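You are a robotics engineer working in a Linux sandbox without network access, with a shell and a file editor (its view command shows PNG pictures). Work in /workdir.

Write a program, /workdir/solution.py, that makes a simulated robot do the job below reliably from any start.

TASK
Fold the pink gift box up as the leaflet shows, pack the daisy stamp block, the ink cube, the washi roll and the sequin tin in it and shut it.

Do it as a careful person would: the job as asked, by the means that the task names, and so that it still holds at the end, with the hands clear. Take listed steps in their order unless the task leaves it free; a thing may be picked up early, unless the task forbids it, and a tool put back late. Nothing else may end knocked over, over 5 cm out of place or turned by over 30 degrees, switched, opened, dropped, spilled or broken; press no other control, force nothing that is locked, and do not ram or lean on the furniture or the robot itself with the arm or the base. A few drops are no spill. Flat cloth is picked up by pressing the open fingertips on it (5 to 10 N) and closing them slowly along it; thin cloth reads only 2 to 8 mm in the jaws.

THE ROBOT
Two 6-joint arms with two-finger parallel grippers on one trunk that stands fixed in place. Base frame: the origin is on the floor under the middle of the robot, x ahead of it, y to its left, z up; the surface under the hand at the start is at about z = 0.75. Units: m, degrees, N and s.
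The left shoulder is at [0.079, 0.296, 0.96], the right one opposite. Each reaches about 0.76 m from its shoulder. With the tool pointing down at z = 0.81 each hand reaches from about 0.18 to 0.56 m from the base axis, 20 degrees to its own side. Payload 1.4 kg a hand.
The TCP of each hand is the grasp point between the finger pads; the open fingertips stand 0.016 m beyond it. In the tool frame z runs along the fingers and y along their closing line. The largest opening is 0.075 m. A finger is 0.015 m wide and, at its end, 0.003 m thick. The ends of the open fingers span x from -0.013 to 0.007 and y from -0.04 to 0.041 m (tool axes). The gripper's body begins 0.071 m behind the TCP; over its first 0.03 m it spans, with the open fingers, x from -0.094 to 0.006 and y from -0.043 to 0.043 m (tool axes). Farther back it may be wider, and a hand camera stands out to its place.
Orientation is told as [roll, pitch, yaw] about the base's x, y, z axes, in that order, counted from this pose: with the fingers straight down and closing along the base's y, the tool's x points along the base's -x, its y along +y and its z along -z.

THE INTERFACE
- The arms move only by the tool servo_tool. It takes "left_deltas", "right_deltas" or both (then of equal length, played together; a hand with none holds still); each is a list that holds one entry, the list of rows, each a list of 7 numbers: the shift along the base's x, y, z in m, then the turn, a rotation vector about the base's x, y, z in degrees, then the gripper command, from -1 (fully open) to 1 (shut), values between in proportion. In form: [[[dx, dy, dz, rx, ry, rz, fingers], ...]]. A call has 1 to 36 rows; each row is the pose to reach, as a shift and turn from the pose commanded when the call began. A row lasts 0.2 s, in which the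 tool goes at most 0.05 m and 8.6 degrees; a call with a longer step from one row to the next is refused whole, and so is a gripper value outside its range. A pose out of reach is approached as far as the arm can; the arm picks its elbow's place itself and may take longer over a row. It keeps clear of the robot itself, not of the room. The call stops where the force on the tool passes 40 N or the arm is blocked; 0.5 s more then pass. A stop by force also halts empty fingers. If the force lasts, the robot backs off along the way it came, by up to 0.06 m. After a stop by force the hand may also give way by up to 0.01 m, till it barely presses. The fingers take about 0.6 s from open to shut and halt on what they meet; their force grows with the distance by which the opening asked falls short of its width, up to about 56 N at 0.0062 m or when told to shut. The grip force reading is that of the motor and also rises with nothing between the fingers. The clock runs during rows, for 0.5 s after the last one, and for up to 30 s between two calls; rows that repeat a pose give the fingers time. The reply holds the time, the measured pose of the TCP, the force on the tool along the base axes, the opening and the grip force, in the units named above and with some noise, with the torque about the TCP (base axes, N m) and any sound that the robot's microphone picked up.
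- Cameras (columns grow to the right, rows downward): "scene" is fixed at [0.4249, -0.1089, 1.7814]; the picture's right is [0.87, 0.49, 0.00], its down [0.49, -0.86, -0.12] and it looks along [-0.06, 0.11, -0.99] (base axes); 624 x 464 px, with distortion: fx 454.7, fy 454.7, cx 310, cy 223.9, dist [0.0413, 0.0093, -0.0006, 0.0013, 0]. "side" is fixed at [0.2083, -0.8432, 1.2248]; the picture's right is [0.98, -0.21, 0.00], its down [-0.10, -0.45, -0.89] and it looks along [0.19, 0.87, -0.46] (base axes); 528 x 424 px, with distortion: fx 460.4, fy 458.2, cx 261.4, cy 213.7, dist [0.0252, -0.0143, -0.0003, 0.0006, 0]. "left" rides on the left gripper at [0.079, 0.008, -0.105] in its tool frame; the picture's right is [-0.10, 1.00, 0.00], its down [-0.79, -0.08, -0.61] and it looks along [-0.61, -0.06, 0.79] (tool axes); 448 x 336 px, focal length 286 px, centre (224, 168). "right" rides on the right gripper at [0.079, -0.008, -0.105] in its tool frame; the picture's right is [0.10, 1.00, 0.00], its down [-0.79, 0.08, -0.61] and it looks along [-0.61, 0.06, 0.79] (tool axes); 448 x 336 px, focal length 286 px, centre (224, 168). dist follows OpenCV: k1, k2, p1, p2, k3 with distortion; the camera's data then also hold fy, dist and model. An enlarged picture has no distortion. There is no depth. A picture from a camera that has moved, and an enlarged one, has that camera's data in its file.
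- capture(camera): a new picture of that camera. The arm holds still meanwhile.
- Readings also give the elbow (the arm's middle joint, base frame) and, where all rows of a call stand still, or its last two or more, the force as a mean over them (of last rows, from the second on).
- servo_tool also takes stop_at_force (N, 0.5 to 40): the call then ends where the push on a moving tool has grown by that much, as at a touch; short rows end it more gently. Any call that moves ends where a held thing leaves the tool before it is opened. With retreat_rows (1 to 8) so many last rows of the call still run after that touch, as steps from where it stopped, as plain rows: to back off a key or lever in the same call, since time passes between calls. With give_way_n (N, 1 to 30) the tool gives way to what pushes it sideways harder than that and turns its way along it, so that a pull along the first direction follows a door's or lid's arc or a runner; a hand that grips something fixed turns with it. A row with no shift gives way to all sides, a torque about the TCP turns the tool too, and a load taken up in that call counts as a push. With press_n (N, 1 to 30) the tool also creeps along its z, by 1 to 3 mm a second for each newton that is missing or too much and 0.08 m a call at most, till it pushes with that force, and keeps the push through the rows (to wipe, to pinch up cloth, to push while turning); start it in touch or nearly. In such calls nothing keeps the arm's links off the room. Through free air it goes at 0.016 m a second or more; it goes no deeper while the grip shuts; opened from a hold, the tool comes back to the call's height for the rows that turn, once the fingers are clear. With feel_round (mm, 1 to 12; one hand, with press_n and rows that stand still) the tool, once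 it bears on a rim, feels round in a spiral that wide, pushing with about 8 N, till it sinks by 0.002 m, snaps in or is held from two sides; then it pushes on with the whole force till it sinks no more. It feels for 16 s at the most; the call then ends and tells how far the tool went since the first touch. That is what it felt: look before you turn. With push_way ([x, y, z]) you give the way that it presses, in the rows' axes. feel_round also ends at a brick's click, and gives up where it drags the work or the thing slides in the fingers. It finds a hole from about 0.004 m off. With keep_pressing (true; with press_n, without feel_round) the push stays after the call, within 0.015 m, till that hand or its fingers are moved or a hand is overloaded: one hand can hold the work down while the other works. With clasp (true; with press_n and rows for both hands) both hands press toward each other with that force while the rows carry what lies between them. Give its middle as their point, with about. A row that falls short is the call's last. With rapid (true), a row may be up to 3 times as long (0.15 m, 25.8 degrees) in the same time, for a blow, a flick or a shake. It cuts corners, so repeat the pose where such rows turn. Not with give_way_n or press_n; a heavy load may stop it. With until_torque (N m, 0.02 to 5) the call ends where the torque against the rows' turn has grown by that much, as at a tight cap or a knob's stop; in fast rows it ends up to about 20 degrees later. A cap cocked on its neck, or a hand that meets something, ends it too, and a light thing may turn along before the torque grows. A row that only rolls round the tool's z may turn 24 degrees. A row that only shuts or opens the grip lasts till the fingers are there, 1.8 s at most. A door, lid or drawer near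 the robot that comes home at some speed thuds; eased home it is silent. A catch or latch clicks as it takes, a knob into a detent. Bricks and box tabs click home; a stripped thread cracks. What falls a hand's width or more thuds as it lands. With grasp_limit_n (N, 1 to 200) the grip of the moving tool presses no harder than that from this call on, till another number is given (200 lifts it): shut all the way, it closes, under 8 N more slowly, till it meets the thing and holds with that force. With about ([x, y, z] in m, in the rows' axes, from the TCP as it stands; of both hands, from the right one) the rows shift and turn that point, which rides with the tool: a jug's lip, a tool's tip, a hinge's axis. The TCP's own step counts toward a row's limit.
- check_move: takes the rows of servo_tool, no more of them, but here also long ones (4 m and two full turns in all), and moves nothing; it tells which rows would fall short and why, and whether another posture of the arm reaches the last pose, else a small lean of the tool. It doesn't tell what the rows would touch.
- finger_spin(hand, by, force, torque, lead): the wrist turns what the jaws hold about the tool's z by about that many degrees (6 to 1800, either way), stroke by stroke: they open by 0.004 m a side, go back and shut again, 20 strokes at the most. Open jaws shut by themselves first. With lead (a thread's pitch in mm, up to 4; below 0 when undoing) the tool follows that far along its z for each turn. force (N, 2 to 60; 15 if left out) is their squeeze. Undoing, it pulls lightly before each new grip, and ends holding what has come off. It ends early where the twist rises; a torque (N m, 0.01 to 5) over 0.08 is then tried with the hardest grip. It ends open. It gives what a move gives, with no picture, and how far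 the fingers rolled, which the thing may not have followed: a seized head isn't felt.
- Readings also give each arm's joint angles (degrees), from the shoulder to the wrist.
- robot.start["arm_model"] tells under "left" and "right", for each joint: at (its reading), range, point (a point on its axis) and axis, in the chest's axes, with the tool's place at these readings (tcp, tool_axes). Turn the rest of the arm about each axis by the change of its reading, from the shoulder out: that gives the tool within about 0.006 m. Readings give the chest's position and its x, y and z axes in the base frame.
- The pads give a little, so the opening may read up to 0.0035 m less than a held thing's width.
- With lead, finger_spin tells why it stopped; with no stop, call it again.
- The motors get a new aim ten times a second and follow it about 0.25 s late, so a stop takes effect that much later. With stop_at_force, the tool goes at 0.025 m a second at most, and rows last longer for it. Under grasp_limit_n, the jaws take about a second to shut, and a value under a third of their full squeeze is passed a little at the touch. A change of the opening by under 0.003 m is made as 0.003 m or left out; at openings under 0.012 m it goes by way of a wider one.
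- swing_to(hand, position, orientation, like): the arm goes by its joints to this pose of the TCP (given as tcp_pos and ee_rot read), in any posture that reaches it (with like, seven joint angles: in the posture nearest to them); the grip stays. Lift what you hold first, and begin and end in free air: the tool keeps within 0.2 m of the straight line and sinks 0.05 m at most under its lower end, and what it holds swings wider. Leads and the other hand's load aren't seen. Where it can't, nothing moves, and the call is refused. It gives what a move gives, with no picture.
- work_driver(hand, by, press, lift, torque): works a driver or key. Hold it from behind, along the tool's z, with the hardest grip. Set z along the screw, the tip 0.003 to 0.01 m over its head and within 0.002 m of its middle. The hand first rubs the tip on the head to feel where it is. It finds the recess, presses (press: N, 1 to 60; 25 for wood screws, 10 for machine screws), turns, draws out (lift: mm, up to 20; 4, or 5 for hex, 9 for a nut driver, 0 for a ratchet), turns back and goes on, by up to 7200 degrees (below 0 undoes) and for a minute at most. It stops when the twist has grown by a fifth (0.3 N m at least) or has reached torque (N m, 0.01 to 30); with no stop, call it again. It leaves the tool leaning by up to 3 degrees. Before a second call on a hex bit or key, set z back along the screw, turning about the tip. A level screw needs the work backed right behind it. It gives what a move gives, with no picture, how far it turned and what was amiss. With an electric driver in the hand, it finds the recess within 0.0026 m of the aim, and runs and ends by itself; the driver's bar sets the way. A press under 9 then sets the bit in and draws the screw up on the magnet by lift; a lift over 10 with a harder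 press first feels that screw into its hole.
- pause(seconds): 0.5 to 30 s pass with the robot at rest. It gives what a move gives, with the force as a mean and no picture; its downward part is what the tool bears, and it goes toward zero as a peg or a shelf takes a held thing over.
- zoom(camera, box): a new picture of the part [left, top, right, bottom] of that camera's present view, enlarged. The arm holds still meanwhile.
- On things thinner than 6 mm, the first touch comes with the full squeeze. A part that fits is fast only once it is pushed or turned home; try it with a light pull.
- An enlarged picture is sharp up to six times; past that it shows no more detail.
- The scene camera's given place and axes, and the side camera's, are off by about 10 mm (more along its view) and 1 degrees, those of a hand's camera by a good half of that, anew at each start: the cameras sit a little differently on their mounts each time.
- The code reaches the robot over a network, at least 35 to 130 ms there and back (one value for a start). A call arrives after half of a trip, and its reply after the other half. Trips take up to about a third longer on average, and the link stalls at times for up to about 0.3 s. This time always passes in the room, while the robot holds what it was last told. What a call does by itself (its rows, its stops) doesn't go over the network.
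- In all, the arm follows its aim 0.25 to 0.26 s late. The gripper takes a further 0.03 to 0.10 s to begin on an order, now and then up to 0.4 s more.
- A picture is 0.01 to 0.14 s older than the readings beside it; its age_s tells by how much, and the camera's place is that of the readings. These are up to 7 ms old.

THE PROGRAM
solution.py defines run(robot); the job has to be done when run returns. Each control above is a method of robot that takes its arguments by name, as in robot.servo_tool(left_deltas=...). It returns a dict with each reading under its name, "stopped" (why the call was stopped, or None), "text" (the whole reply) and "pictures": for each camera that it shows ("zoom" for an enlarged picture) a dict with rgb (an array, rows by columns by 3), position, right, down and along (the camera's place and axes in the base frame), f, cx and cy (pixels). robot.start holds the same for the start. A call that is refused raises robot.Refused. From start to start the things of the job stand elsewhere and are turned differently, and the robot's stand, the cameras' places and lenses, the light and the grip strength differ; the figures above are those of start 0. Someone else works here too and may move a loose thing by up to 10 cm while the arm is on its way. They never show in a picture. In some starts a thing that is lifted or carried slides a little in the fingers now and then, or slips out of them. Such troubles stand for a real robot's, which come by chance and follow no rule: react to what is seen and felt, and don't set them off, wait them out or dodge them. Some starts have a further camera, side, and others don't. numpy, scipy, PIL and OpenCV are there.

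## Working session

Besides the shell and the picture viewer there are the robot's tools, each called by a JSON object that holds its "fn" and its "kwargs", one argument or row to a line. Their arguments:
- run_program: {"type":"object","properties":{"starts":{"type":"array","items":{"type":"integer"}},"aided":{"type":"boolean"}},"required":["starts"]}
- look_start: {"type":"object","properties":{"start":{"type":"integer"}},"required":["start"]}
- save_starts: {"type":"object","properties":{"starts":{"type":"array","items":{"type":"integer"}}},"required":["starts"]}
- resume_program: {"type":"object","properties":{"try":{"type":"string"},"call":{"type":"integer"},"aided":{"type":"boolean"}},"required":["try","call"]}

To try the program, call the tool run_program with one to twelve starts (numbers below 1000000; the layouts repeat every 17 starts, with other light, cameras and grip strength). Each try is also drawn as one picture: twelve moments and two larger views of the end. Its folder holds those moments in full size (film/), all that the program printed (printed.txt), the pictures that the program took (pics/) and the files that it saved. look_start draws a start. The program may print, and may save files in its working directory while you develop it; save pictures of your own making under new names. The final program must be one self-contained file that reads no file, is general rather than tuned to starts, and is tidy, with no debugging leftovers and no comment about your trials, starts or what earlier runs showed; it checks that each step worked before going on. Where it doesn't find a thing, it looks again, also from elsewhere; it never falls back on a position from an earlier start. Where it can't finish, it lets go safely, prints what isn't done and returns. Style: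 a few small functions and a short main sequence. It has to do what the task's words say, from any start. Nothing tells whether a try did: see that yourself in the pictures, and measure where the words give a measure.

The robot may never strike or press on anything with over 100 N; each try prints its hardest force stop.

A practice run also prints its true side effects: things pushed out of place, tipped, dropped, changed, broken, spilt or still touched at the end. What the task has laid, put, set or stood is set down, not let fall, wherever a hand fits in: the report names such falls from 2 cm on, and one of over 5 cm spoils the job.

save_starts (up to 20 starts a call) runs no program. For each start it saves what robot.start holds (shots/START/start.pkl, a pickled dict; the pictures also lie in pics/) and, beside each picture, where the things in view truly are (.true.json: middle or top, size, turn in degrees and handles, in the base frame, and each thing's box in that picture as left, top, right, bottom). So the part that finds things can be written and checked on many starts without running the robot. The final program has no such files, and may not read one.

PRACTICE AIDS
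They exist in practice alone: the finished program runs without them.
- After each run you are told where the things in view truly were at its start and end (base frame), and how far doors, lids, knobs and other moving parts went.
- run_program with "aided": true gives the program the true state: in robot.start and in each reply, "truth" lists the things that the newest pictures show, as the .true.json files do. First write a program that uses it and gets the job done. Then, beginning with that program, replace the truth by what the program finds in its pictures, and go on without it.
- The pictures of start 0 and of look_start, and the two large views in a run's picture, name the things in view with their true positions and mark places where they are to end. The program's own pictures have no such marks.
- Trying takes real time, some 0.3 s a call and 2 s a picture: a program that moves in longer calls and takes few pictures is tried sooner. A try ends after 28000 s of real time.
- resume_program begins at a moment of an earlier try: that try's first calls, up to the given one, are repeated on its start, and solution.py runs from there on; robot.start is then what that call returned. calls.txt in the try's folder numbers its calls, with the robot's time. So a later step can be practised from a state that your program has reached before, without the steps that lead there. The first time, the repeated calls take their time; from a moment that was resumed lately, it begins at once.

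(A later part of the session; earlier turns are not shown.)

```bash
cd /workdir && cat src/e_steps.py
```

```text
# ---------------------------------------------------------------- getting ready

UPRIGHT = 83  # the least angle of a side wall
HANDY = 390, -150, 0  # x, y and yaw of the box where both hands reach it and its lid well


def reaching(heading, out=25):
    """The hand leans out along a heading and closes across it."""
    return turn(Z, heading) @ turn(Y, -out) @ DOWN


def viewpoint(arm, target, out=10, sideways=0, spin=0, height=100):
    """A pose of the hand from which its camera looks at a point."""
    for more in *range(0, 50, 5), *range(-5, -40, -5):
        R = turn(Z, arm.heading(target)) @ turn(Y, -out - more) @ turn(X, sideways) @ turn(Z, spin) @ DOWN
        camera, sight = R @ (82, 0, -122) + height * Z, R @ (-0.5, 0, 0.87)
        at = target - camera + sight * camera[2] / sight[2] + height * Z
        if at[0] > 230 and arm.reaches(pose(at, R)):
            return at, R


def peer(bench, arm, target, height=100):
    """A view of a point from the hand's camera."""
    found = viewpoint(arm, target, height=height)
    if found:
        arm.travel(np.eye(4), *found, 75, height=height)
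    return bench.hand_view(arm)


def inspect(bench, arm, name, target, height=100):
    """Let go of the box and measure a crease from a hand and then, with the arms clear, from above."""
    bench.let_go()
    view = peer(bench, arm, apply(bench.place, target), height)
    arm.park()
    bench.look(name, view)


def look_afresh(bench, name):
    """Find the box again: where it was, failing that anywhere on the table."""
    height = bench.card()[:, 2].max() + 70
    try:
        inspect(bench, bench.right, name, bench.middle(name or "base") * (X + Y), height)
    except Stuck:
        bench.let_go()
        bench.place = bench.search(bench.scene_view(), 32)
        inspect(bench, bench.left, name, 0 * Z, height)


def until(bench, done, attempt, complaint, tries=3, crease=None):
    """Repeat an attempt till its result is seen; after a mishap let go and look afresh."""
    for _ in range(tries):
        if done():
            return
        try:
            attempt()
        except Stuck:
            log('MISHAP', complaint, '|', traceback.format_exc().splitlines()[-1][17:], re.findall(r', in (\w+)', traceback.format_exc())[2:])  #dev
            look_afresh(bench, crease)
    if not done():
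        raise Stuck(complaint)


def true_up(bench, arm, targets):
    leans = [(10, 0, 0), (15, -20, 50), (20, 0, 90), (5, 25, 40),
             (-10, 0, 0), (15, 20, -50), (20, 0, -90), (5, -25, -40)]

    def attempt():
        poses = [viewpoint(arm, apply(bench.place, y * Y), *angles) for y, angles in zip(targets * 4, leans)]
        calibrate(bench, arm, filter(None, poses))

    until(bench, lambda: arm.errors.any(), attempt, f"the {arm.name} hand could not be trued up")


def survey(bench):
    """Find the blank and the free part of the table: from above, failing that with each hand's help."""
    bench.let_go()
    for arm in None, bench.right, bench.left:
        bench.place = bench.search(peer(bench, arm, 450 * X, 200) if arm else bench.scene_view())
        bench.let_go()
        with suppress(Stuck):
            find_blank(bench)
            return find_room(bench)
    raise Stuck("the flat box or the board was not found")


def prepare(bench):
    survey(bench)
    true_box(bench)  #dev
    true_up(bench, bench.right, (-130, 60, 90))
    true_up(bench, bench.left, (100, 130))


def hold(bench, arm, at, R, gap, force=27):
    """Press the card to the table with the fingertips, leaning out further where the reach is short."""
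    axis = turn(Z, arm.heading(bench.place[:3, 3])) @ Y @ bench.place[:3, :3]
    R = arm.first_reachable(bench.place, [(*at, -8), (*at, 60)], (turn(axis, -out) @ R for out in range(0, 40, 4)))
    arm.travel(bench.place, (*at, 10), R, gap)
    arm.touch()
    arm.press(force)
    show(bench, arm, 'hold')  #dev


def drag(bench, arm, goal):
    """Slide the flat blank by its centre of weight; that cannot turn it."""
    hold(bench, arm, (0, -60), reaching(arm.heading(goal[:3, 3]) - yaw_of(bench.place), 0), 4, 16)
    first, way = arm.aim()[:3, 3], apply(inv(bench.place), goal[:3, 3])
    arm.go(push=4.5 * way / norm(way) - 16 * Z)
    for t in [*np.linspace(0, 1, int(norm(way) / 10) + 2)[1:], 1, 1, 1, 1, 1]:
        if (first + way - arm.at()) @ way > 3 * norm(way):
            arm.follow(first + way * t, least=(-10, -10, -16), most=(10, 10, -16))
    show(bench, arm, 'dragged %s' % (arm.push @ arm.frame[:3, :3]).round())  #dev
    arm.plan(push=0 * Z).plan(first + way + 20 * Z).go(first + way + 80 * Z, gap=75)
    bench.place = goal
    bench.look(None, bench.hand_view(arm))


def carry(bench, arm, goal):
    """Slide the box by its far wall."""
    at = np.array([96.5, -20, 25])
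    R = arm.first_reachable(bench.place, [at, at + 55 * Z], (tilted(-out, 90) for out in range(0, 30, 5)))
    arm.travel(bench.place, at, R, 70, height=bench.card()[:, 2].max() + 30)
    arm.settle(2)
    arm.go(gap=3, grip=0, squeeze=20)
    arm.frame = goal
    arm.go(at, R, grip=0, pace=8, squeeze=20)
    arm.plan(gap=45).plan(at + 35 * Z).go(at + 55 * Z, gap=75)
    bench.place = goal
    bench.look(None, bench.hand_view(arm))


def move_box(bench, x, y, yaw, support=60, room=()):
    """Bring the box as near to a handy place as the table's edge, the leaflet and the board allow.

    `support` is how much table its middle needs toward the robot; `room` lists points that the fingers need.
    """
    flat, R = bench.angles["far side"] + bench.angles["near side"] < UPRIGHT, turn(Z, yaw)
    card = on_rim(panel_poses(np.eye(4), bench.angles))
    outline = np.vstack([card, *room])
    x += bench.right.offset((x - 100, y, 30))[0]
    x = max(min(x, bench.far - (outline @ R[0]).max()), bench.edge + support)
    for aside in range(0, 100, 5):
        goal = pose((x, y - aside, 0), R)
        swept = [apply(advance(bench.place, between(bench.place, goal) * t), card) for t in (0.4, 0.7)]
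        if cdist(np.vstack([*swept, apply(goal, outline)])[:, :2], bench.board).min() > (20 if flat else 14):
            break
    log('goal', round(x), round(y - aside), round(yaw))  #dev

    def there():
        off, clear = between(bench.place, goal), apply(bench.place, outline)[:, 0].max() < bench.far + 8
        roughly = flat or bench.angles["back"] > 15
        return clear and (norm(off[:3]) < 30 if roughly else norm(off[:3]) < 10 and abs(off[5]) < 3)

    def slide():
        bench.left.park()
        (drag if flat else carry)(bench, bench.right, goal)

    until(bench, there, slide, "the box could not be slid into reach", 5)


# ---------------------------------------------------------------- folding with one hand

HEELS = 0, 0, -2, 4, 2  # how far the fingertips are set on their heels, try by try
CLAMP = 16  # the squeeze that closes the fingers while they bear on the table


def tilted(degrees, spin, heel=0):
    """The hand closes across a crease and is rolled about it."""
    return turn(Y, degrees) @ turn(Z, spin) @ turn(Y, heel) @ DOWN


def stand(arm, crease, foot, along, R, finger, sidestep):
    """Stand one fingertip on the card beside a crease, the other one beyond the panel's edge."""
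    arm.travel(crease, (foot - sidestep, along, 10), R, 75, finger, height=70)
    arm.go((foot, along, 10), pace=6)
    arm.settle()
    arm.touch()
    return arm.at()[0]


def step_off(bench, name, foot, along, R):
    """Let go, and measure the panel from both its sides."""
    arm, views = bench.right, []
    arm.gap = arm.opening()
    arm.plan(push=-8 * Z).go(gap=75, push=-5 * Z, pace=6)
    arm.plan(push=0 * Z).plan((foot - 5, along, 62), R)
    for places in range(-15, 30, 10), range(100, 30, -10):
        x = next((x for x in places if arm.reaches(arm.frame @ pose((x, along, 75), R))), 30)
        arm.plan((x, along, 75)).go(rows=2)
        views.append(bench.hand_view(arm))
    bench.look(name, *views)


def prise(bench, name, length, along, spin, heel):
    """Plan to clamp a flat panel between its edge and a fingertip on its parent, and to lift it a little."""
    arm, inner = bench.right, -np.sign(spin)
    foot = stand(arm, bench.crease(name), min(70 - length, 29.5), along, tilted(-2.8, spin, heel), inner, 0)
    arm.finger = 0.3 * inner
    arm.plan(push=-22 * Z).plan(grip=foot + length - 16, rows=7)
    arm.finger = inner
    arm.plan(R=tilted(4, spin, heel), gap=foot + length, grip=foot + length - 8, rows=6)
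    return foot


def coax(bench, name, length, along, spin, heel):
    """Hold a flat panel up till it stays just off the table, so that more of its edge can be gripped."""
    arm, foot = bench.right, prise(bench, name, length, along, spin, heel)
    arm.go(R=tilted(length / 6 - 2.8, spin, heel), grip=arm.gap - 8, squeeze=CLAMP)
    bench.robot.pause(seconds=20)
    show(bench, arm, 'coaxed')  #dev
    arm.go(R=tilted(0, spin, heel), grip=arm.gap - 8, rows=6, squeeze=CLAMP)
    step_off(bench, name, foot, along, tilted(0, spin))


def stroke(bench, name, length, along, spin, heel, roll, squeeze=CLAMP):
    """Roll the hand round a fingertip on a panel's parent, while the other finger takes the panel's edge along.

    Bearing down and rolling are one move, since a halt under load can be taken for a blocked arm.
    """
    def span(tilt):
        rise = min(length * sin(angle) + foot * sin(tilt), 0.98 * length)
        return foot * cos(tilt) + np.sqrt(length ** 2 - rise ** 2)

    arm, angle = bench.right, max(0, bench.angles[name])
    if angle < 10:
        foot = prise(bench, name, length, along, spin, heel)
        if squeeze < CLAMP:
            arm.play(CLAMP)
    else:
        foot, heel = min(70 - length * cos(angle) - HALF_CARD * sin(angle), 0.75 * length), 0
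        foot = stand(arm, bench.crease(name), foot, along, tilted(2, spin), -np.sign(spin), 20)
        arm.plan(push=-22 * Z).plan().plan(gap=span(0), rows=3)
    for tilt in 4 + (roll - 4) * np.linspace(0.1, 1, 14) ** 1.5:
        arm.plan(R=tilted(tilt, spin, heel), gap=span(tilt), grip=span(tilt) - 8)
    arm.play(squeeze)
    show(bench, arm, 'roll')  #dev
    if angle > 35:
        bench.robot.pause(seconds=8)
    step_off(bench, name, foot, along, tilted(0, spin))


def lay_over(bench, name, length, along, spin, over):
    """Stand one finger clear of a raised panel, lay the panel over with the other and let the crease set."""
    def across(degrees):
        x = foot * (1 + 0.63 * cos(degrees)) + np.interp(degrees, (125, 150), (1.5, 4))
        z = foot * 0.63 * sin(degrees) - HALF_CARD * (1 + cos(degrees))
        return dict(R=tilted(np.degrees(np.arctan2(z, x)), spin), gap=min(75, np.hypot(x, z)))

    arm, angle, upright = bench.right, bench.angles[name], tilted(6, spin)
    foot = stand(arm, bench.crease(name), min(57, 70 - length * cos(angle)), along, upright, -np.sign(spin), 15)
    arm.plan(push=-26 * Z).plan()
    for degrees in np.linspace(angle - 5, over, 14):
        arm.plan(**across(degrees))
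    arm.play(squeeze=20)
    show(bench, arm, 'over %d' % over)  #dev
    bench.robot.pause(seconds=15)
    step_off(bench, name, foot - 5, along, upright)


def fold_up(bench, name, grasp, least, over, place, roll=40):
    """Work a panel up till it stays at the least angle; card springs back, so it is bent further than that."""
    tries, laid = enumerate(cycle(HEELS)), 0

    def attempt():
        nonlocal laid
        again, heel = next(tries)
        move_box(bench, *place)
        if again % 2 and bench.angles[name] < 4:
            coax(bench, name, *grasp, heel)
        if bench.angles[name] > grasp[0] + 8:
            lay_over(bench, name, *grasp, over + 3 * min(laid, 2))
            laid += 1
        else:
            stroke(bench, name, *grasp, heel, roll)

    until(bench, lambda: bench.angles[name] > least - 0.4 * laid, attempt, f"the {name} would not stand up", 14, name)


def fold_sides(bench):
    first_place = 400, min(-170, bench.place[1, 3]), yaw_of(bench.place), 100, [(160, -30, 0)]
    second_place = 390, -215, -11, 105, [(-20, 225, 0)]
    fold_up(bench, "far side", (48, 30, -90), UPRIGHT, 155, first_place, roll=54)
    fold_up(bench, "near side", (48, -30, 90), UPRIGHT, 155, second_place)
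    inspect(bench, bench.right, "far side", 70 * X)
    fold_up(bench, "far side", (48, 30, -90), UPRIGHT - 3, 155, second_place)


def fold_lid_flaps(bench):
    fold_up(bench, "far wing", (39.7, 225, 90), 89, 161, (*HANDY, 75, [(150, -225, 0)]))
    fold_up(bench, "near wing", (39.7, -225, -90), 89, 161, (*HANDY, 100))
    fold_up(bench, "flap", (39, 15, -90), 63, 120, (*HANDY, 100))


# ---------------------------------------------------------------- folding with both hands

def sweep_ear(bench, arm, sx, sy):
    """Sweep an ear round with one finger and pinch it toward its side wall, which the other finger backs."""
    def gap_for(tip, clearance):
        return min(75, abs((tip - (96.5 * sx, 69.3 * sy, 48) + clearance * inward) @ R[:, 1]))

    out, inward, reach, over = sy * Y, -sx * X, 42, 145
    hinge = np.array([96.5 * sx, 89.3 * sy, 16])
    start = hinge + reach * out - 30 * inward
    R = arm.first_reachable(bench.place, [start - 12 * inward + 50 * Z, hinge + reach * (0.3 * inward - 0.8 * out)],
                            (turn(Y, -lean) @ turn(Z, spin * sy) @ turn(Y, 21) @ DOWN
                             for lean in sorted(range(-12, 40, 4), key=abs) for spin in range(90, 60, -5)))
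    slant = max(0, -R[:, 2] @ inward)
    start, hinge = start - 40 * slant * inward, hinge - 12 * slant * Z
    arm.travel(bench.place, start - 60 * R[:, 2], R, 12, sx * sy, height=85)
    arm.go(start)
    arm.settle(2)
    show(bench, arm, 'ear %s' % rotvec(R @ DOWN).round())  #dev
    for angle in np.linspace(0, over, 11):
        tip = hinge + reach * (cos(angle - 2) * out + sin(angle - 2) * inward)
        arm.plan(tip, gap=gap_for(tip, 22), push=1.5 * (cos(min(angle, 90)) * inward - sin(angle) * out), pace=8)
    arm.play()
    show(bench, arm, 'unbacked')  #dev
    arm.go(gap=gap_for(tip, 3), pace=8)
    show(bench, arm, 'swept')  #dev
    bench.robot.pause(seconds=10)
    tip += 42 * inward
    arm.go(tip, gap=gap_for(tip, 3), push=0 * Z, pace=5)
    show(bench, arm, 'eased')  #dev
    arm.plan(tip - 5 * inward, gap=75).go(tip - 5 * inward - 65 * R[:, 2])
    show(bench, arm, 'left')  #dev


def fold_ear(bench, name):
    """The hand at that end folds an ear in while the other one holds the blank down."""
    sx, sy = (1 if word in name else -1 for word in ("far", "front"))
    arm, holder = (bench.left, bench.right)[::sy]

    def attempt():
        move_box(bench, 384 - 6 * sy, -215, -11, 50, [(145 * sx, 135 * sy, 0), (-20, 225, 0)])
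        if not holder.push.any():
            arm.park()
            hold(bench, holder, (15, -118 * sy), turn(X, 20 * sy) @ turn(Z, 90 * sy) @ DOWN, 60)
            bench.look()
        sweep_ear(bench, arm, sx, sy)
        bench.angles[name] = 86
        bench.look(name, peer(bench, arm, apply(bench.place, (100 * sx + 20, 130 * sy, 0)), 90))
< truncated lines 343-452 >
                show(None, arm, 'drawn')  #dev
        arm.plan((-20, 88, arm.at()[2]), push=0 * Z, grip=grip).go(gap=20, rows=3)
        if arm.clicked:
            break
        arm.go((-20, 88, 12), pace=4)
    arm.finger = 0
    arm.plan((-20, 83, 20), gap=75).go((-20, 83, 75))


def lift_inner_wall(bench):
    """Bend the wall top up so that a finger fits under the inner wall. A light squeeze spares the next crease."""
    def attempt():
        stroke(bench, "top", 51.8, -25, 90, next(heels), roll=48, squeeze=next(squeezes))

    heels, squeezes, angles = cycle(HEELS), cycle((9, 9, CLAMP)), bench.angles
    until(bench, lambda: angles["front"] + angles["top"] > 14, attempt, "the inner wall would not lift", 10, "top")


def fold_front(bench):
    def locked():
        """A wall may also stand because it is wedged; only the click tells that its tabs are home."""
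        return bench.left.clicked and bench.angles["front"] > 60

    def attempt():
        lift_inner_wall(bench)
        hold(bench, bench.right, (-20, -40), turn(X, 22) @ DOWN, 4)
        sprung = bench.angles["front"] > 30 and bench.angles["top"] + bench.angles["inner"] > 45
        (raise_front_again if sprung else raise_front)(bench.left, max(0, bench.angles["front"]))
        roll_over(bench.left, 149 if sprung else 133)
        click_tabs(bench.left)
        bench.angles.update(dict.fromkeys(("near side", "far side", "near front ear", "far front ear"), 89))
        inspect(bench, bench.left, "front", 50 * Y)

    until(bench, locked, attempt, "the front wall did not lock", 6, "front")
    bench.angles.update(front=89, top=82, inner=97)


def on_lid(back, lid, along, under=0):
    """A point of the lid, so far along from its hinge and under its middle plane."""
    out = 180 - back - lid
    return HALF_CARD * Z - 86.5 * Y + 48.2 * toward(180 - back) + along * toward(out) + under * toward(out - 90)


def raise_back(bench):
    """Lift the lid by its flap, so that the back wall's crease takes a set."""
    arm = bench.right

    def grip(back, depth=20):
        flap = bench.angles["flap"]
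        return on_lid(back, 0, 162.8 + depth * cos(flap), depth * sin(flap)), lean(flap + 0.72 * back - 78)

    def attempt():
        first = bench.angles["back"]
        arm.travel(bench.place, *grip(first, 70), 34)
        hold(bench, bench.left, (0, 30), lean(22), 4)
        arm.go(*grip(first))
        arm.settle(2)
        arm.go(gap=3, grip=0, rows=4, squeeze=20)
        for back in np.linspace(first, 84, 9):
            arm.plan(*grip(back), push=1.2 * toward(90 - back), grip=0)
        arm.go(grip=0, rows=45, squeeze=20)
        show(bench, arm, 'up')  #dev
        for back in (75, 65, 55, 46):
            arm.plan(*grip(back), push=0 * Z, grip=0)
        arm.play(squeeze=20)
        arm.plan(gap=30).plan(*grip(46, 60)).go(grip(46, 60)[0] + 60 * Z)
        bench.angles["back"] = 35
        inspect(bench, bench.left, "back", 0 * Z)

    move_box(bench, *HANDY)
    until(bench, lambda: bench.angles["back"] > 22, attempt, "the back wall would not come up", 3, "back")


# ---------------------------------------------------------------- packing

GENTLY = dict(grip=0, squeeze=14)
SPOTS = dict(zip(THINGS, ((-38, -38), (42, -34), (-38, 20), (42, 20))))
FLOOR = GRID[:41, :36] - GRID[20, 17]


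def not_card(bench, view):
    """The places between the box's walls where a view from above shows something else than card."""
    pink = from_above(view, view.pink, 20, apply(bench.place, FLOOR))
    return FLOOR[cv2.medianBlur(np.uint8(pink < np.median(pink) / 2), 3) > 0][:, :2]


def cargo(bench):
    bench.let_go()
    return not_card(bench, bench.look())


def free_spot(wish, covered):
    """A place near the one wished for that keeps clear of the cargo, and of the walls where the flaps go in."""
    spots = np.mgrid[-50:51:2, -44:33:2].reshape(2, -1).T
    room = cdist(spots / (1.4, 1), covered / (1.4, 1)).min(1, initial=32)
    return spots[np.argmax(4 * room - norm(spots - wish, axis=1))]


def way_in(bench, spot):
    """The turn in which the left hand gets to a spot in the box. The box is slid nearer where that is too far."""
    turns = [reaching(heading, out) for out in (25, 31, 37) for heading in (-90, -75, -60)]
    if CHEAT == 1 and spot[0] > 0 and spot[1] < 0 and not hasattr(bench, 'tested'): bench.tested = 1; log('TEST nearer'); carry(bench, bench.right, pose(20 * Y) @ bench.place)  #dev
    for _ in range(3):
        with suppress(Stuck):
            return bench.left.first_reachable(bench.place, [(*spot, 7), (*spot, 76)], turns)
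        log('NOTE nearer')  #dev
        carry(bench, bench.right, pose(20 * Y) @ bench.place)
    raise Stuck("the left hand cannot reach into the box")


def locate(bench, name):
    """Look for a thing from above, then from the hand. Returns its pose and what stands in the fingers' way."""
    def views():
        bench.let_go()
        yield bench.scene_view()
        for target in np.linspace((*bench.board.mean(0), 0), bench.place[:3, 3], 3):
            yield peer(bench, bench.left, target, 170)

    for view in views():
        things = {other: find_thing(bench, view, other) for other in THINGS}
        thing, card = things.pop(name), bench.card()
        if thing is not None:
            ring = [(23 * cos(angle), 23 * sin(angle), HEIGHT) for angle in range(0, 360, 20)]
            others = [apply(T, ring) for T in things.values() if T is not None]
            return thing, np.vstack([card[card[:, 2] > 15], *others])
        log('NOTE not seen', name)  #dev
    raise Stuck(f"the {name} was not found")


def grasp(arm, name, thing, obstacles):
    """The place and turn of the hand round a thing: handy for the arm, the fingers clear of the obstacles."""
    def awkwardness(way):
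        x, y, _ = apply(inv(pose(at, reaching(*way))), obstacles).T
        clearance = np.hypot(np.maximum(0, abs(x + 3) - 10), abs(y) - THINGS[name][0] / 2 - 14).min()
        return abs(way[0] - arm.heading(at) + 10) + 3 * way[1] - 12 * min(clearance, 12)

    at = thing[:3, 3] + 2 * Z
    headings = yaw_of(thing) + np.arange(-270, 180, 90 if name in SQUARE else 10)
    ways = sorted(((heading, out) for heading in headings for out in (25, 35)), key=awkwardness)
    return at, arm.first_reachable(np.eye(4), [at, at + 60 * Z], (reaching(*way) for way in ways))


def pick(bench, name):
    """Take a thing in the left hand, looking again on the way."""
    arm, width = bench.left, THINGS[name][0]
    thing, obstacles = locate(bench, name)
    at, R = grasp(arm, name, thing, obstacles)
    arm.travel(np.eye(4), at + 58 * Z - 10 * R[:, 2], R, 75)
    thing = find_thing(bench, bench.hand_view(arm), name)
    log(name, at, thing is not None and thing[:3, 3], [(apply(bench.to_mine, world(t['centre'])), t['tilt']) for t in bench.robot.truth if t['name'] == name])  #dev
    if thing is None or norm(thing[:3, 3] - at) > 25:
        raise Stuck(f"the {name} has been moved")
    at, R = grasp(arm, name, thing, obstacles)
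    arm.plan(at + 45 * Z, R, min(75, width + 28)).go(at, pace=8)
    early = arm.at()[2] - at[2]
    log('early', round(early, 1))  #dev
    if early > 11:
        raise Stuck(f"a finger came down on the {name}")
    if early > 1:  # the hand is lower than it reckons, so its slanting view has put the thing too far out
        at = at + early * (Z - 1.7 * np.cross(R[:, 1], Z))
        arm.plan(at + 12 * Z).go(at, pace=6)
    arm.go(gap=width, rows=3, **GENTLY)
    show(bench, arm, 'took')  #dev
    if abs(arm.opening() - width) > 8:
        raise Stuck(f"the {name} is not held well")


def haul(arm, way, R):
    """Lift what is held to the first point of a way and carry it along, turning it as it goes."""
    for k, at in enumerate(way):
        arm.go(at, R if k else None, pace=18, **GENTLY)
        show(None, arm, 'way%d' % k)  #dev
        if arm.opening() < 15:
            raise Stuck("the thing has slipped out")


def slid(bench, view, name):
    """How far the thing held is seen to sit off the fingertips, where that is plain."""
    at = bench.left.at()
    view.camera = pose((6 - at[2]) * Z) @ view.camera
    thing = find_thing(bench, view, name)
    off = 0 if thing is None else (apply(inv(bench.left.frame), thing[:3, 3]) - at)[:2]
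    log('slid', off)  #dev
    return off * (15 < norm(off) < 35)


def lower_into_box(bench, name, spot, R):
    """Carry what is held low over the table and the front wall, look again, and lower it to the box's floor."""
    arm = bench.left
    x, y, _ = arm.aim()[:3, 3]
    approach = [(x, y, 45), (spot[0], 190, 45), (spot[0], 150, 76)] if y > 190 else [(x, y, 76)]
    haul(arm, [*approach, (*spot, 76)], R)
    view = bench.hand_view(arm)
    with suppress(Stuck):
        bench.look(None, view)
    log('shifted', between(arm.frame, bench.place)[[0, 1, 5]])  #dev
    if norm(between(arm.frame, bench.place)) > 15:
        raise Stuck("the box has been moved")
    spot = spot - slid(bench, view, name)
    haul(arm, [(*spot, 16)], R)
    arm.go((*spot, 5), push=-Z, pace=4, **GENTLY)
    show(None, arm, 'down')  #dev
    if arm.at()[2] > 32:
        raise Stuck("the thing does not reach the floor")


def put(bench, name, spot, R):
    """Set what is held down in the box, failing that where it was taken from."""
    arm = bench.left
    arm.frame = bench.place
    taken = arm.aim()
    try:
        lower_into_box(bench, name, spot, R)
    except Stuck:
        haul(arm, [(*arm.aim()[:2, 3], 100), (*taken[:2, 3], 100), (*taken[:2, 3], 30)], taken[:3, :3])
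        arm.go(taken[:3, 3], push=-Z, pace=4, **GENTLY)
        raise
    arm.plan(gap=arm.opening() + 12, push=0 * Z, rows=3).go((*spot, 80))


def pack(bench, name):
    """Go on till a thing has been set down in the box and is seen there."""
    def added():
        return (len(cargo(bench)) - len(before)) * CELL ** 2 > 400

    before = cargo(bench)
    spot = free_spot(SPOTS[name], before)
    log('cargo', len(before) * 16, before.min(0, initial=99), before.max(0, initial=-99))  #dev
    for _ in range(6):
        try:
            move_box(bench, *HANDY)
            R = way_in(bench, spot)
            pick(bench, name)
            put(bench, name, spot, R)
            if added():
                return
        except Stuck:
            log('NOTE', traceback.format_exc().splitlines()[-1][17:])  #dev
            look_afresh(bench, None)
    if not added():
        raise Stuck(f"the {name} is not in the box")


def pack_things(bench):
    for name in THINGS:
        pack(bench, name)


# ---------------------------------------------------------------- shutting

def hooked(tilt):
    """One finger leans on the front wall's inner edge, its tip in the box: place, turn, opening."""
    return np.array([0, 78.4, 51.2]) - 10 * toward(90 - tilt), lean(tilt), (14 + 10 * sin(tilt)) / cos(tilt)


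def behind_lid(back, lid):
    """Where the fingers push the lid. They slide down it as it goes over, which keeps the box from tipping."""
    return on_lid(back, lid, np.interp(back + lid, (34, 90, 120), (150, 126, 100)), -2)


def lower_lid(arm, lid, force):
    arm.follow(behind_lid(90, lid), lean(lid / 3 - 55), least=(0, -1, -force), most=(0, 4, 0))
    if lid in (6, 12, 30, 48, 60, 64, 70, 76, 79, 84): show(None, arm, lid)  #dev
    if arm.at()[2] - arm.aim()[2, 3] > 12:
        raise Stuck("the lid is caught")


def swing_lid_over(bench):
    """The left hand holds the front wall down while the right one pushes the lid up and over."""
    left, right, first, lid = bench.left, bench.right, bench.angles["back"], max(0, bench.angles["lid"])
    feel_table(left, bench.place, (0, 130), 60, 42)
    left.plan((0, 104, 62), lean(60)).go((0, 75, 62), pace=8)
    left.settle()
    left.touch()
    show(bench, left, 'wall')  #dev
    if left.at()[2] < 43:
        raise Stuck("the finger has missed the front wall")
    left.go(push=-20 * Z - 5 * Y)  # inward too, or the box tips over its front edge
    show(bench, left, 'hold')  #dev
    right.travel(bench.place, on_lid(first, lid, 190 - lid, -20 - lid / 2), lean(lid / 3 - 55), 0, 1, height=230)
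    right.plan(on_lid(first, lid, 150 - lid, -8))
    for back in np.linspace(first, 90, 7):
        right.plan(behind_lid(back, lid), push=toward(90 - back - lid))
    right.go(push=1.6 * Y - 0.6 * Z)
    show(bench, right, 'up')  #dev
    for angle in np.arange(60, lid, -6)[::-1]:
        lower_lid(right, angle, 7)


def tuck_flap(left, right):
    """Guide the flap in behind the front wall, with a finger as a shoehorn."""
    left.go(push=0 * Z)
    left.go(*hooked(50), pace=5)
    show(None, left, 'horn')  #dev
    for lid in (64, 67, 70):
        lower_lid(right, lid, 1)
    for tilt in (42, 34, 26, 20):
        left.go(*hooked(tilt), pace=6)
    show(None, left, 'levered')  #dev
    for lid, tilt in ((73, 22), (76, 25), (79, 28), (82, 31), (84, 34)):
        left.go(*hooked(tilt))
        lower_lid(right, lid, 5)
    left.plan(gap=40).go(hooked(34)[0] + 70 * toward(56), pace=6)


def shut_lid(bench):
    left, right = bench.left, bench.right

    def down():
        return bench.angles["back"] + bench.angles["lid"]

    def close():
        if down() < 70:
            move_box(bench, *HANDY)
        if down() < 160:
            swing_lid_over(bench)
            tuck_flap(left, right)
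        else:
            right.travel(bench.place, on_lid(90, down() - 90, 100, -15), lean(-27), 0, 1)
        right.go(on_lid(90, 91, 100, -4), push=-4 * Z, pace=4)
        show(bench, right, 'pressed')  #dev
        bench.robot.pause(seconds=30)

    def attempt():
        with suppress(Stuck):
            bench.closing = True  #dev
            close()
            bench.closing = False  #dev
        if bench.closing: log('MISHAP closing')  #dev
        inspect(bench, left, "lid", 90 * Y)

    def shut():
        """The lid is down, and nothing shows but its print."""
        if down() > 176: log('covered', len(not_card(bench, bench.scene_view(bench.card()))) * CELL ** 2)  #dev
        return down() > 176 and len(not_card(bench, bench.scene_view(bench.card()))) * CELL ** 2 < 2500

    inspect(bench, left, "back", 0 * Z)
    until(bench, shut, attempt, "the lid does not stay shut", 5, "lid")


# ---------------------------------------------------------------- the job

STEPS = {"finding the box": prepare, "folding the sides": fold_sides, "folding the ears": fold_ears,
         "locking the front wall": fold_front, "folding the lid's flaps": fold_lid_flaps,
         "raising the back wall": raise_back, "packing": pack_things, "shutting the lid": shut_lid}


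def run(robot):
    bench, undone = Bench(robot), list(STEPS)
    try:
        while undone:
            STEPS[undone[0]](bench)
            undone.pop(0)
        print("The box is folded, packed and shut.")
    except Exception as trouble:
        print(f"Stopped: {trouble}. Not done: {', '.join(undone)}.")
    finally:
        bench.let_go()
```

```bash
cd /workdir && cmp solution.py solution_final_v4.py && echo "v4 in place" && sed -n 340,456p src/e_steps.py
```

```text
v4 in place
        sweep_ear(bench, arm, sx, sy)
        bench.angles[name] = 86
        bench.look(name, peer(bench, arm, apply(bench.place, (100 * sx + 20, 130 * sy, 0)), 90))

    until(bench, lambda: bench.angles[name] > 72, attempt, f"the {name} would not stay in", 4)


def fold_ears(bench):
    for end in "back", "front":
        fold_ear(bench, f"near {end} ear")
        fold_ear(bench, f"far {end} ear")
        bench.let_go()
    if bench.angles["far side"] < UPRIGHT - 5:
        bench.angles["far side"] = UPRIGHT
        carry(bench, bench.right, bench.place)  # the pinch sets the wall upright again


def toward(degrees):
    return cos(degrees) * Y + sin(degrees) * Z


def lean(degrees, out=22):
    """The hand closes along the box and leans toward its front."""
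    return turn(X, -degrees) @ turn(Y, -out) @ DOWN


def feel_table(arm, frame, at, tilt, gap):
    """Touch the table with the lower finger to learn how far a leaning hand is off, and allow for that."""
    arm.travel(frame, (*at, 18), lean(tilt), gap, 1)
    arm.touch()
    log('felt', tilt, arm.at().round(1), arm.read('ft_force'))  #dev
    high = np.clip(4 - arm.at()[2], -14, 14)  # a fingertip's corner bears when its middle is 4 mm up
    arm.frame, arm.finger = frame @ pose(high * (0.5 * Y - Z)), -1


FRONT_HINGE = np.array([-20, 86.5, HALF_CARD])


def raise_front(arm, first):
    """Slip a finger under the inner wall and raise the front wall by it."""
    def under(front):
        lever = np.interp(front, (27, 63), (30, 27))
        return FRONT_HINGE + 48.2 * toward(front) + lever * toward(front + 35) + 4 * toward(front - 55)

    start, before = FRONT_HINGE + (0, 78, 6), 0 * Z
    feel_table(arm, arm.other.frame, start[:2] + (0, 33), 41, 0)
    arm.go(start + 31 * Y, lean(41))
    arm.settle()
    arm.go(start, pace=6)
    show(None, arm, 'under')  #dev
    for front in np.arange(90, first - 5, -9)[::-1]:
        push, gap = 2.5 * toward(front + 100), np.interp(front, (45, 90), (0, 50))
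        arm.follow(under(front), lean(min(50, 41 + front / 3)), gap, push - before, (-1.5, -6, -16), (1.5, 1, 5))
        before = push
        if front % 45 == 0: show(None, arm, front)  #dev
    arm.frame = arm.other.frame


def raise_front_again(arm, first):
    """Push a front wall upright that has sprung back with its inner wall already folded over."""
    def outside(front):
        return FRONT_HINGE + 36 * toward(front) + 2 * toward(front - 90)

    arm.travel(arm.other.frame, outside(first) + 45 * Y, lean(52), 38, 1)
    arm.settle()
    for front in np.linspace(first, 90, 6):
        arm.plan(outside(front), pace=6)
    arm.go(push=-3 * Y)
    show(None, arm, 'again')  #dev
    arm.finger = -1


def roll_over(arm, first):
    """Roll the inner wall over the ears, while the other finger comes up behind the front wall."""
    before = -2.5 * Y
    for over in range(first, 214, 8):
        at = FRONT_HINGE + 48.2 * Z + 6.6 * toward(min(over, 185)) + 28 * toward(over) + 3 * toward(over - 90)
        tilt = np.interp(over, (115, 150, 185, 213), (50, 45, 33, 18))
        gap = (89 + np.interp(over, (115, 150, 185), (15, 6, 0)) - at[1]) / cos(tilt)
        push = -3.5 * Y - np.interp(over, (115, 180, 200, 213), (2, 5, 8, 7)) * Z
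        inward = -3 if over < 190 else -6  # too hard a push wedges the front wall between the sides
        arm.follow(at, lean(tilt), gap, push - before, (-1.5, inward, -12), (1.5, -2.5, -2))
        before = push
        if globals().get('ABORT') and over == ABORT[0]: ABORT.pop(0); raise Stuck('test')  #dev
        if over in (149, 181, 213): show(None, arm, (over, (arm.push @ arm.frame[:3, :3]).round().astype(int).tolist()))  #dev


def click_tabs(arm):
    """Pinch the double wall at its foot, then wipe it down till the tabs click into their slots."""
    R = arm.first_reachable(arm.frame, [(-20, 75, 35)], (lean(0, out) for out in range(22, 45, 4)))
    arm.finger, arm.q = 1, arm.joints()
    arm.go((-20, 88, 24), R, 30, -3 * Z, rows=8)
    show(None, arm, 'upright')  #dev
    for force in (10, 16, 21):
        if arm.at()[2] > 12:
            arm.go((-20, 88, arm.at()[2] - 12), push=-force * Z, pace=4)
            show(None, arm, 'low')  #dev
    if arm.at()[2] > 35:
        raise Stuck("the inner wall is caught on the ears")
    for grip in (8.5, 7.5, 9.5) * 2:
        arm.go((-20, 88, arm.at()[2]), gap=10, push=-3 * Z, grip=4, rows=10, squeeze=35)
        show(None, arm, 'squeezed')  #dev
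        if arm.opening() < 6:
            raise Stuck("the double wall is not between the fingers")
        arm.plan(gap=16, grip=16, rows=3).go((-20, 88, 30), push=4 * Z, pace=5)
        if arm.at()[2] < 25:
            arm.go(push=7 * Z)
        arm.go(gap=10, push=0 * Z, grip=grip, rows=5)
        show(None, arm, 'gripped')  #dev
        if CHEAT == 2 and not hasattr(arm, 'tested'): arm.tested = 1; arm.go((-20, 88, 24), push=-5 * Z, grip=grip, rows=3); show(None, arm, 'abort'); raise Stuck('test')  #dev
        for force in (8, 13, 18, 22):
            if not arm.clicked and arm.at()[2] > 15:
                arm.go((-20, 88, 32 - force), push=-force * Z, grip=grip, rows=3)
                show(None, arm, 'drawn')  #dev
        arm.plan((-20, 88, arm.at()[2]), push=0 * Z, grip=grip).go(gap=20, rows=3)
        if arm.clicked:
            break
```

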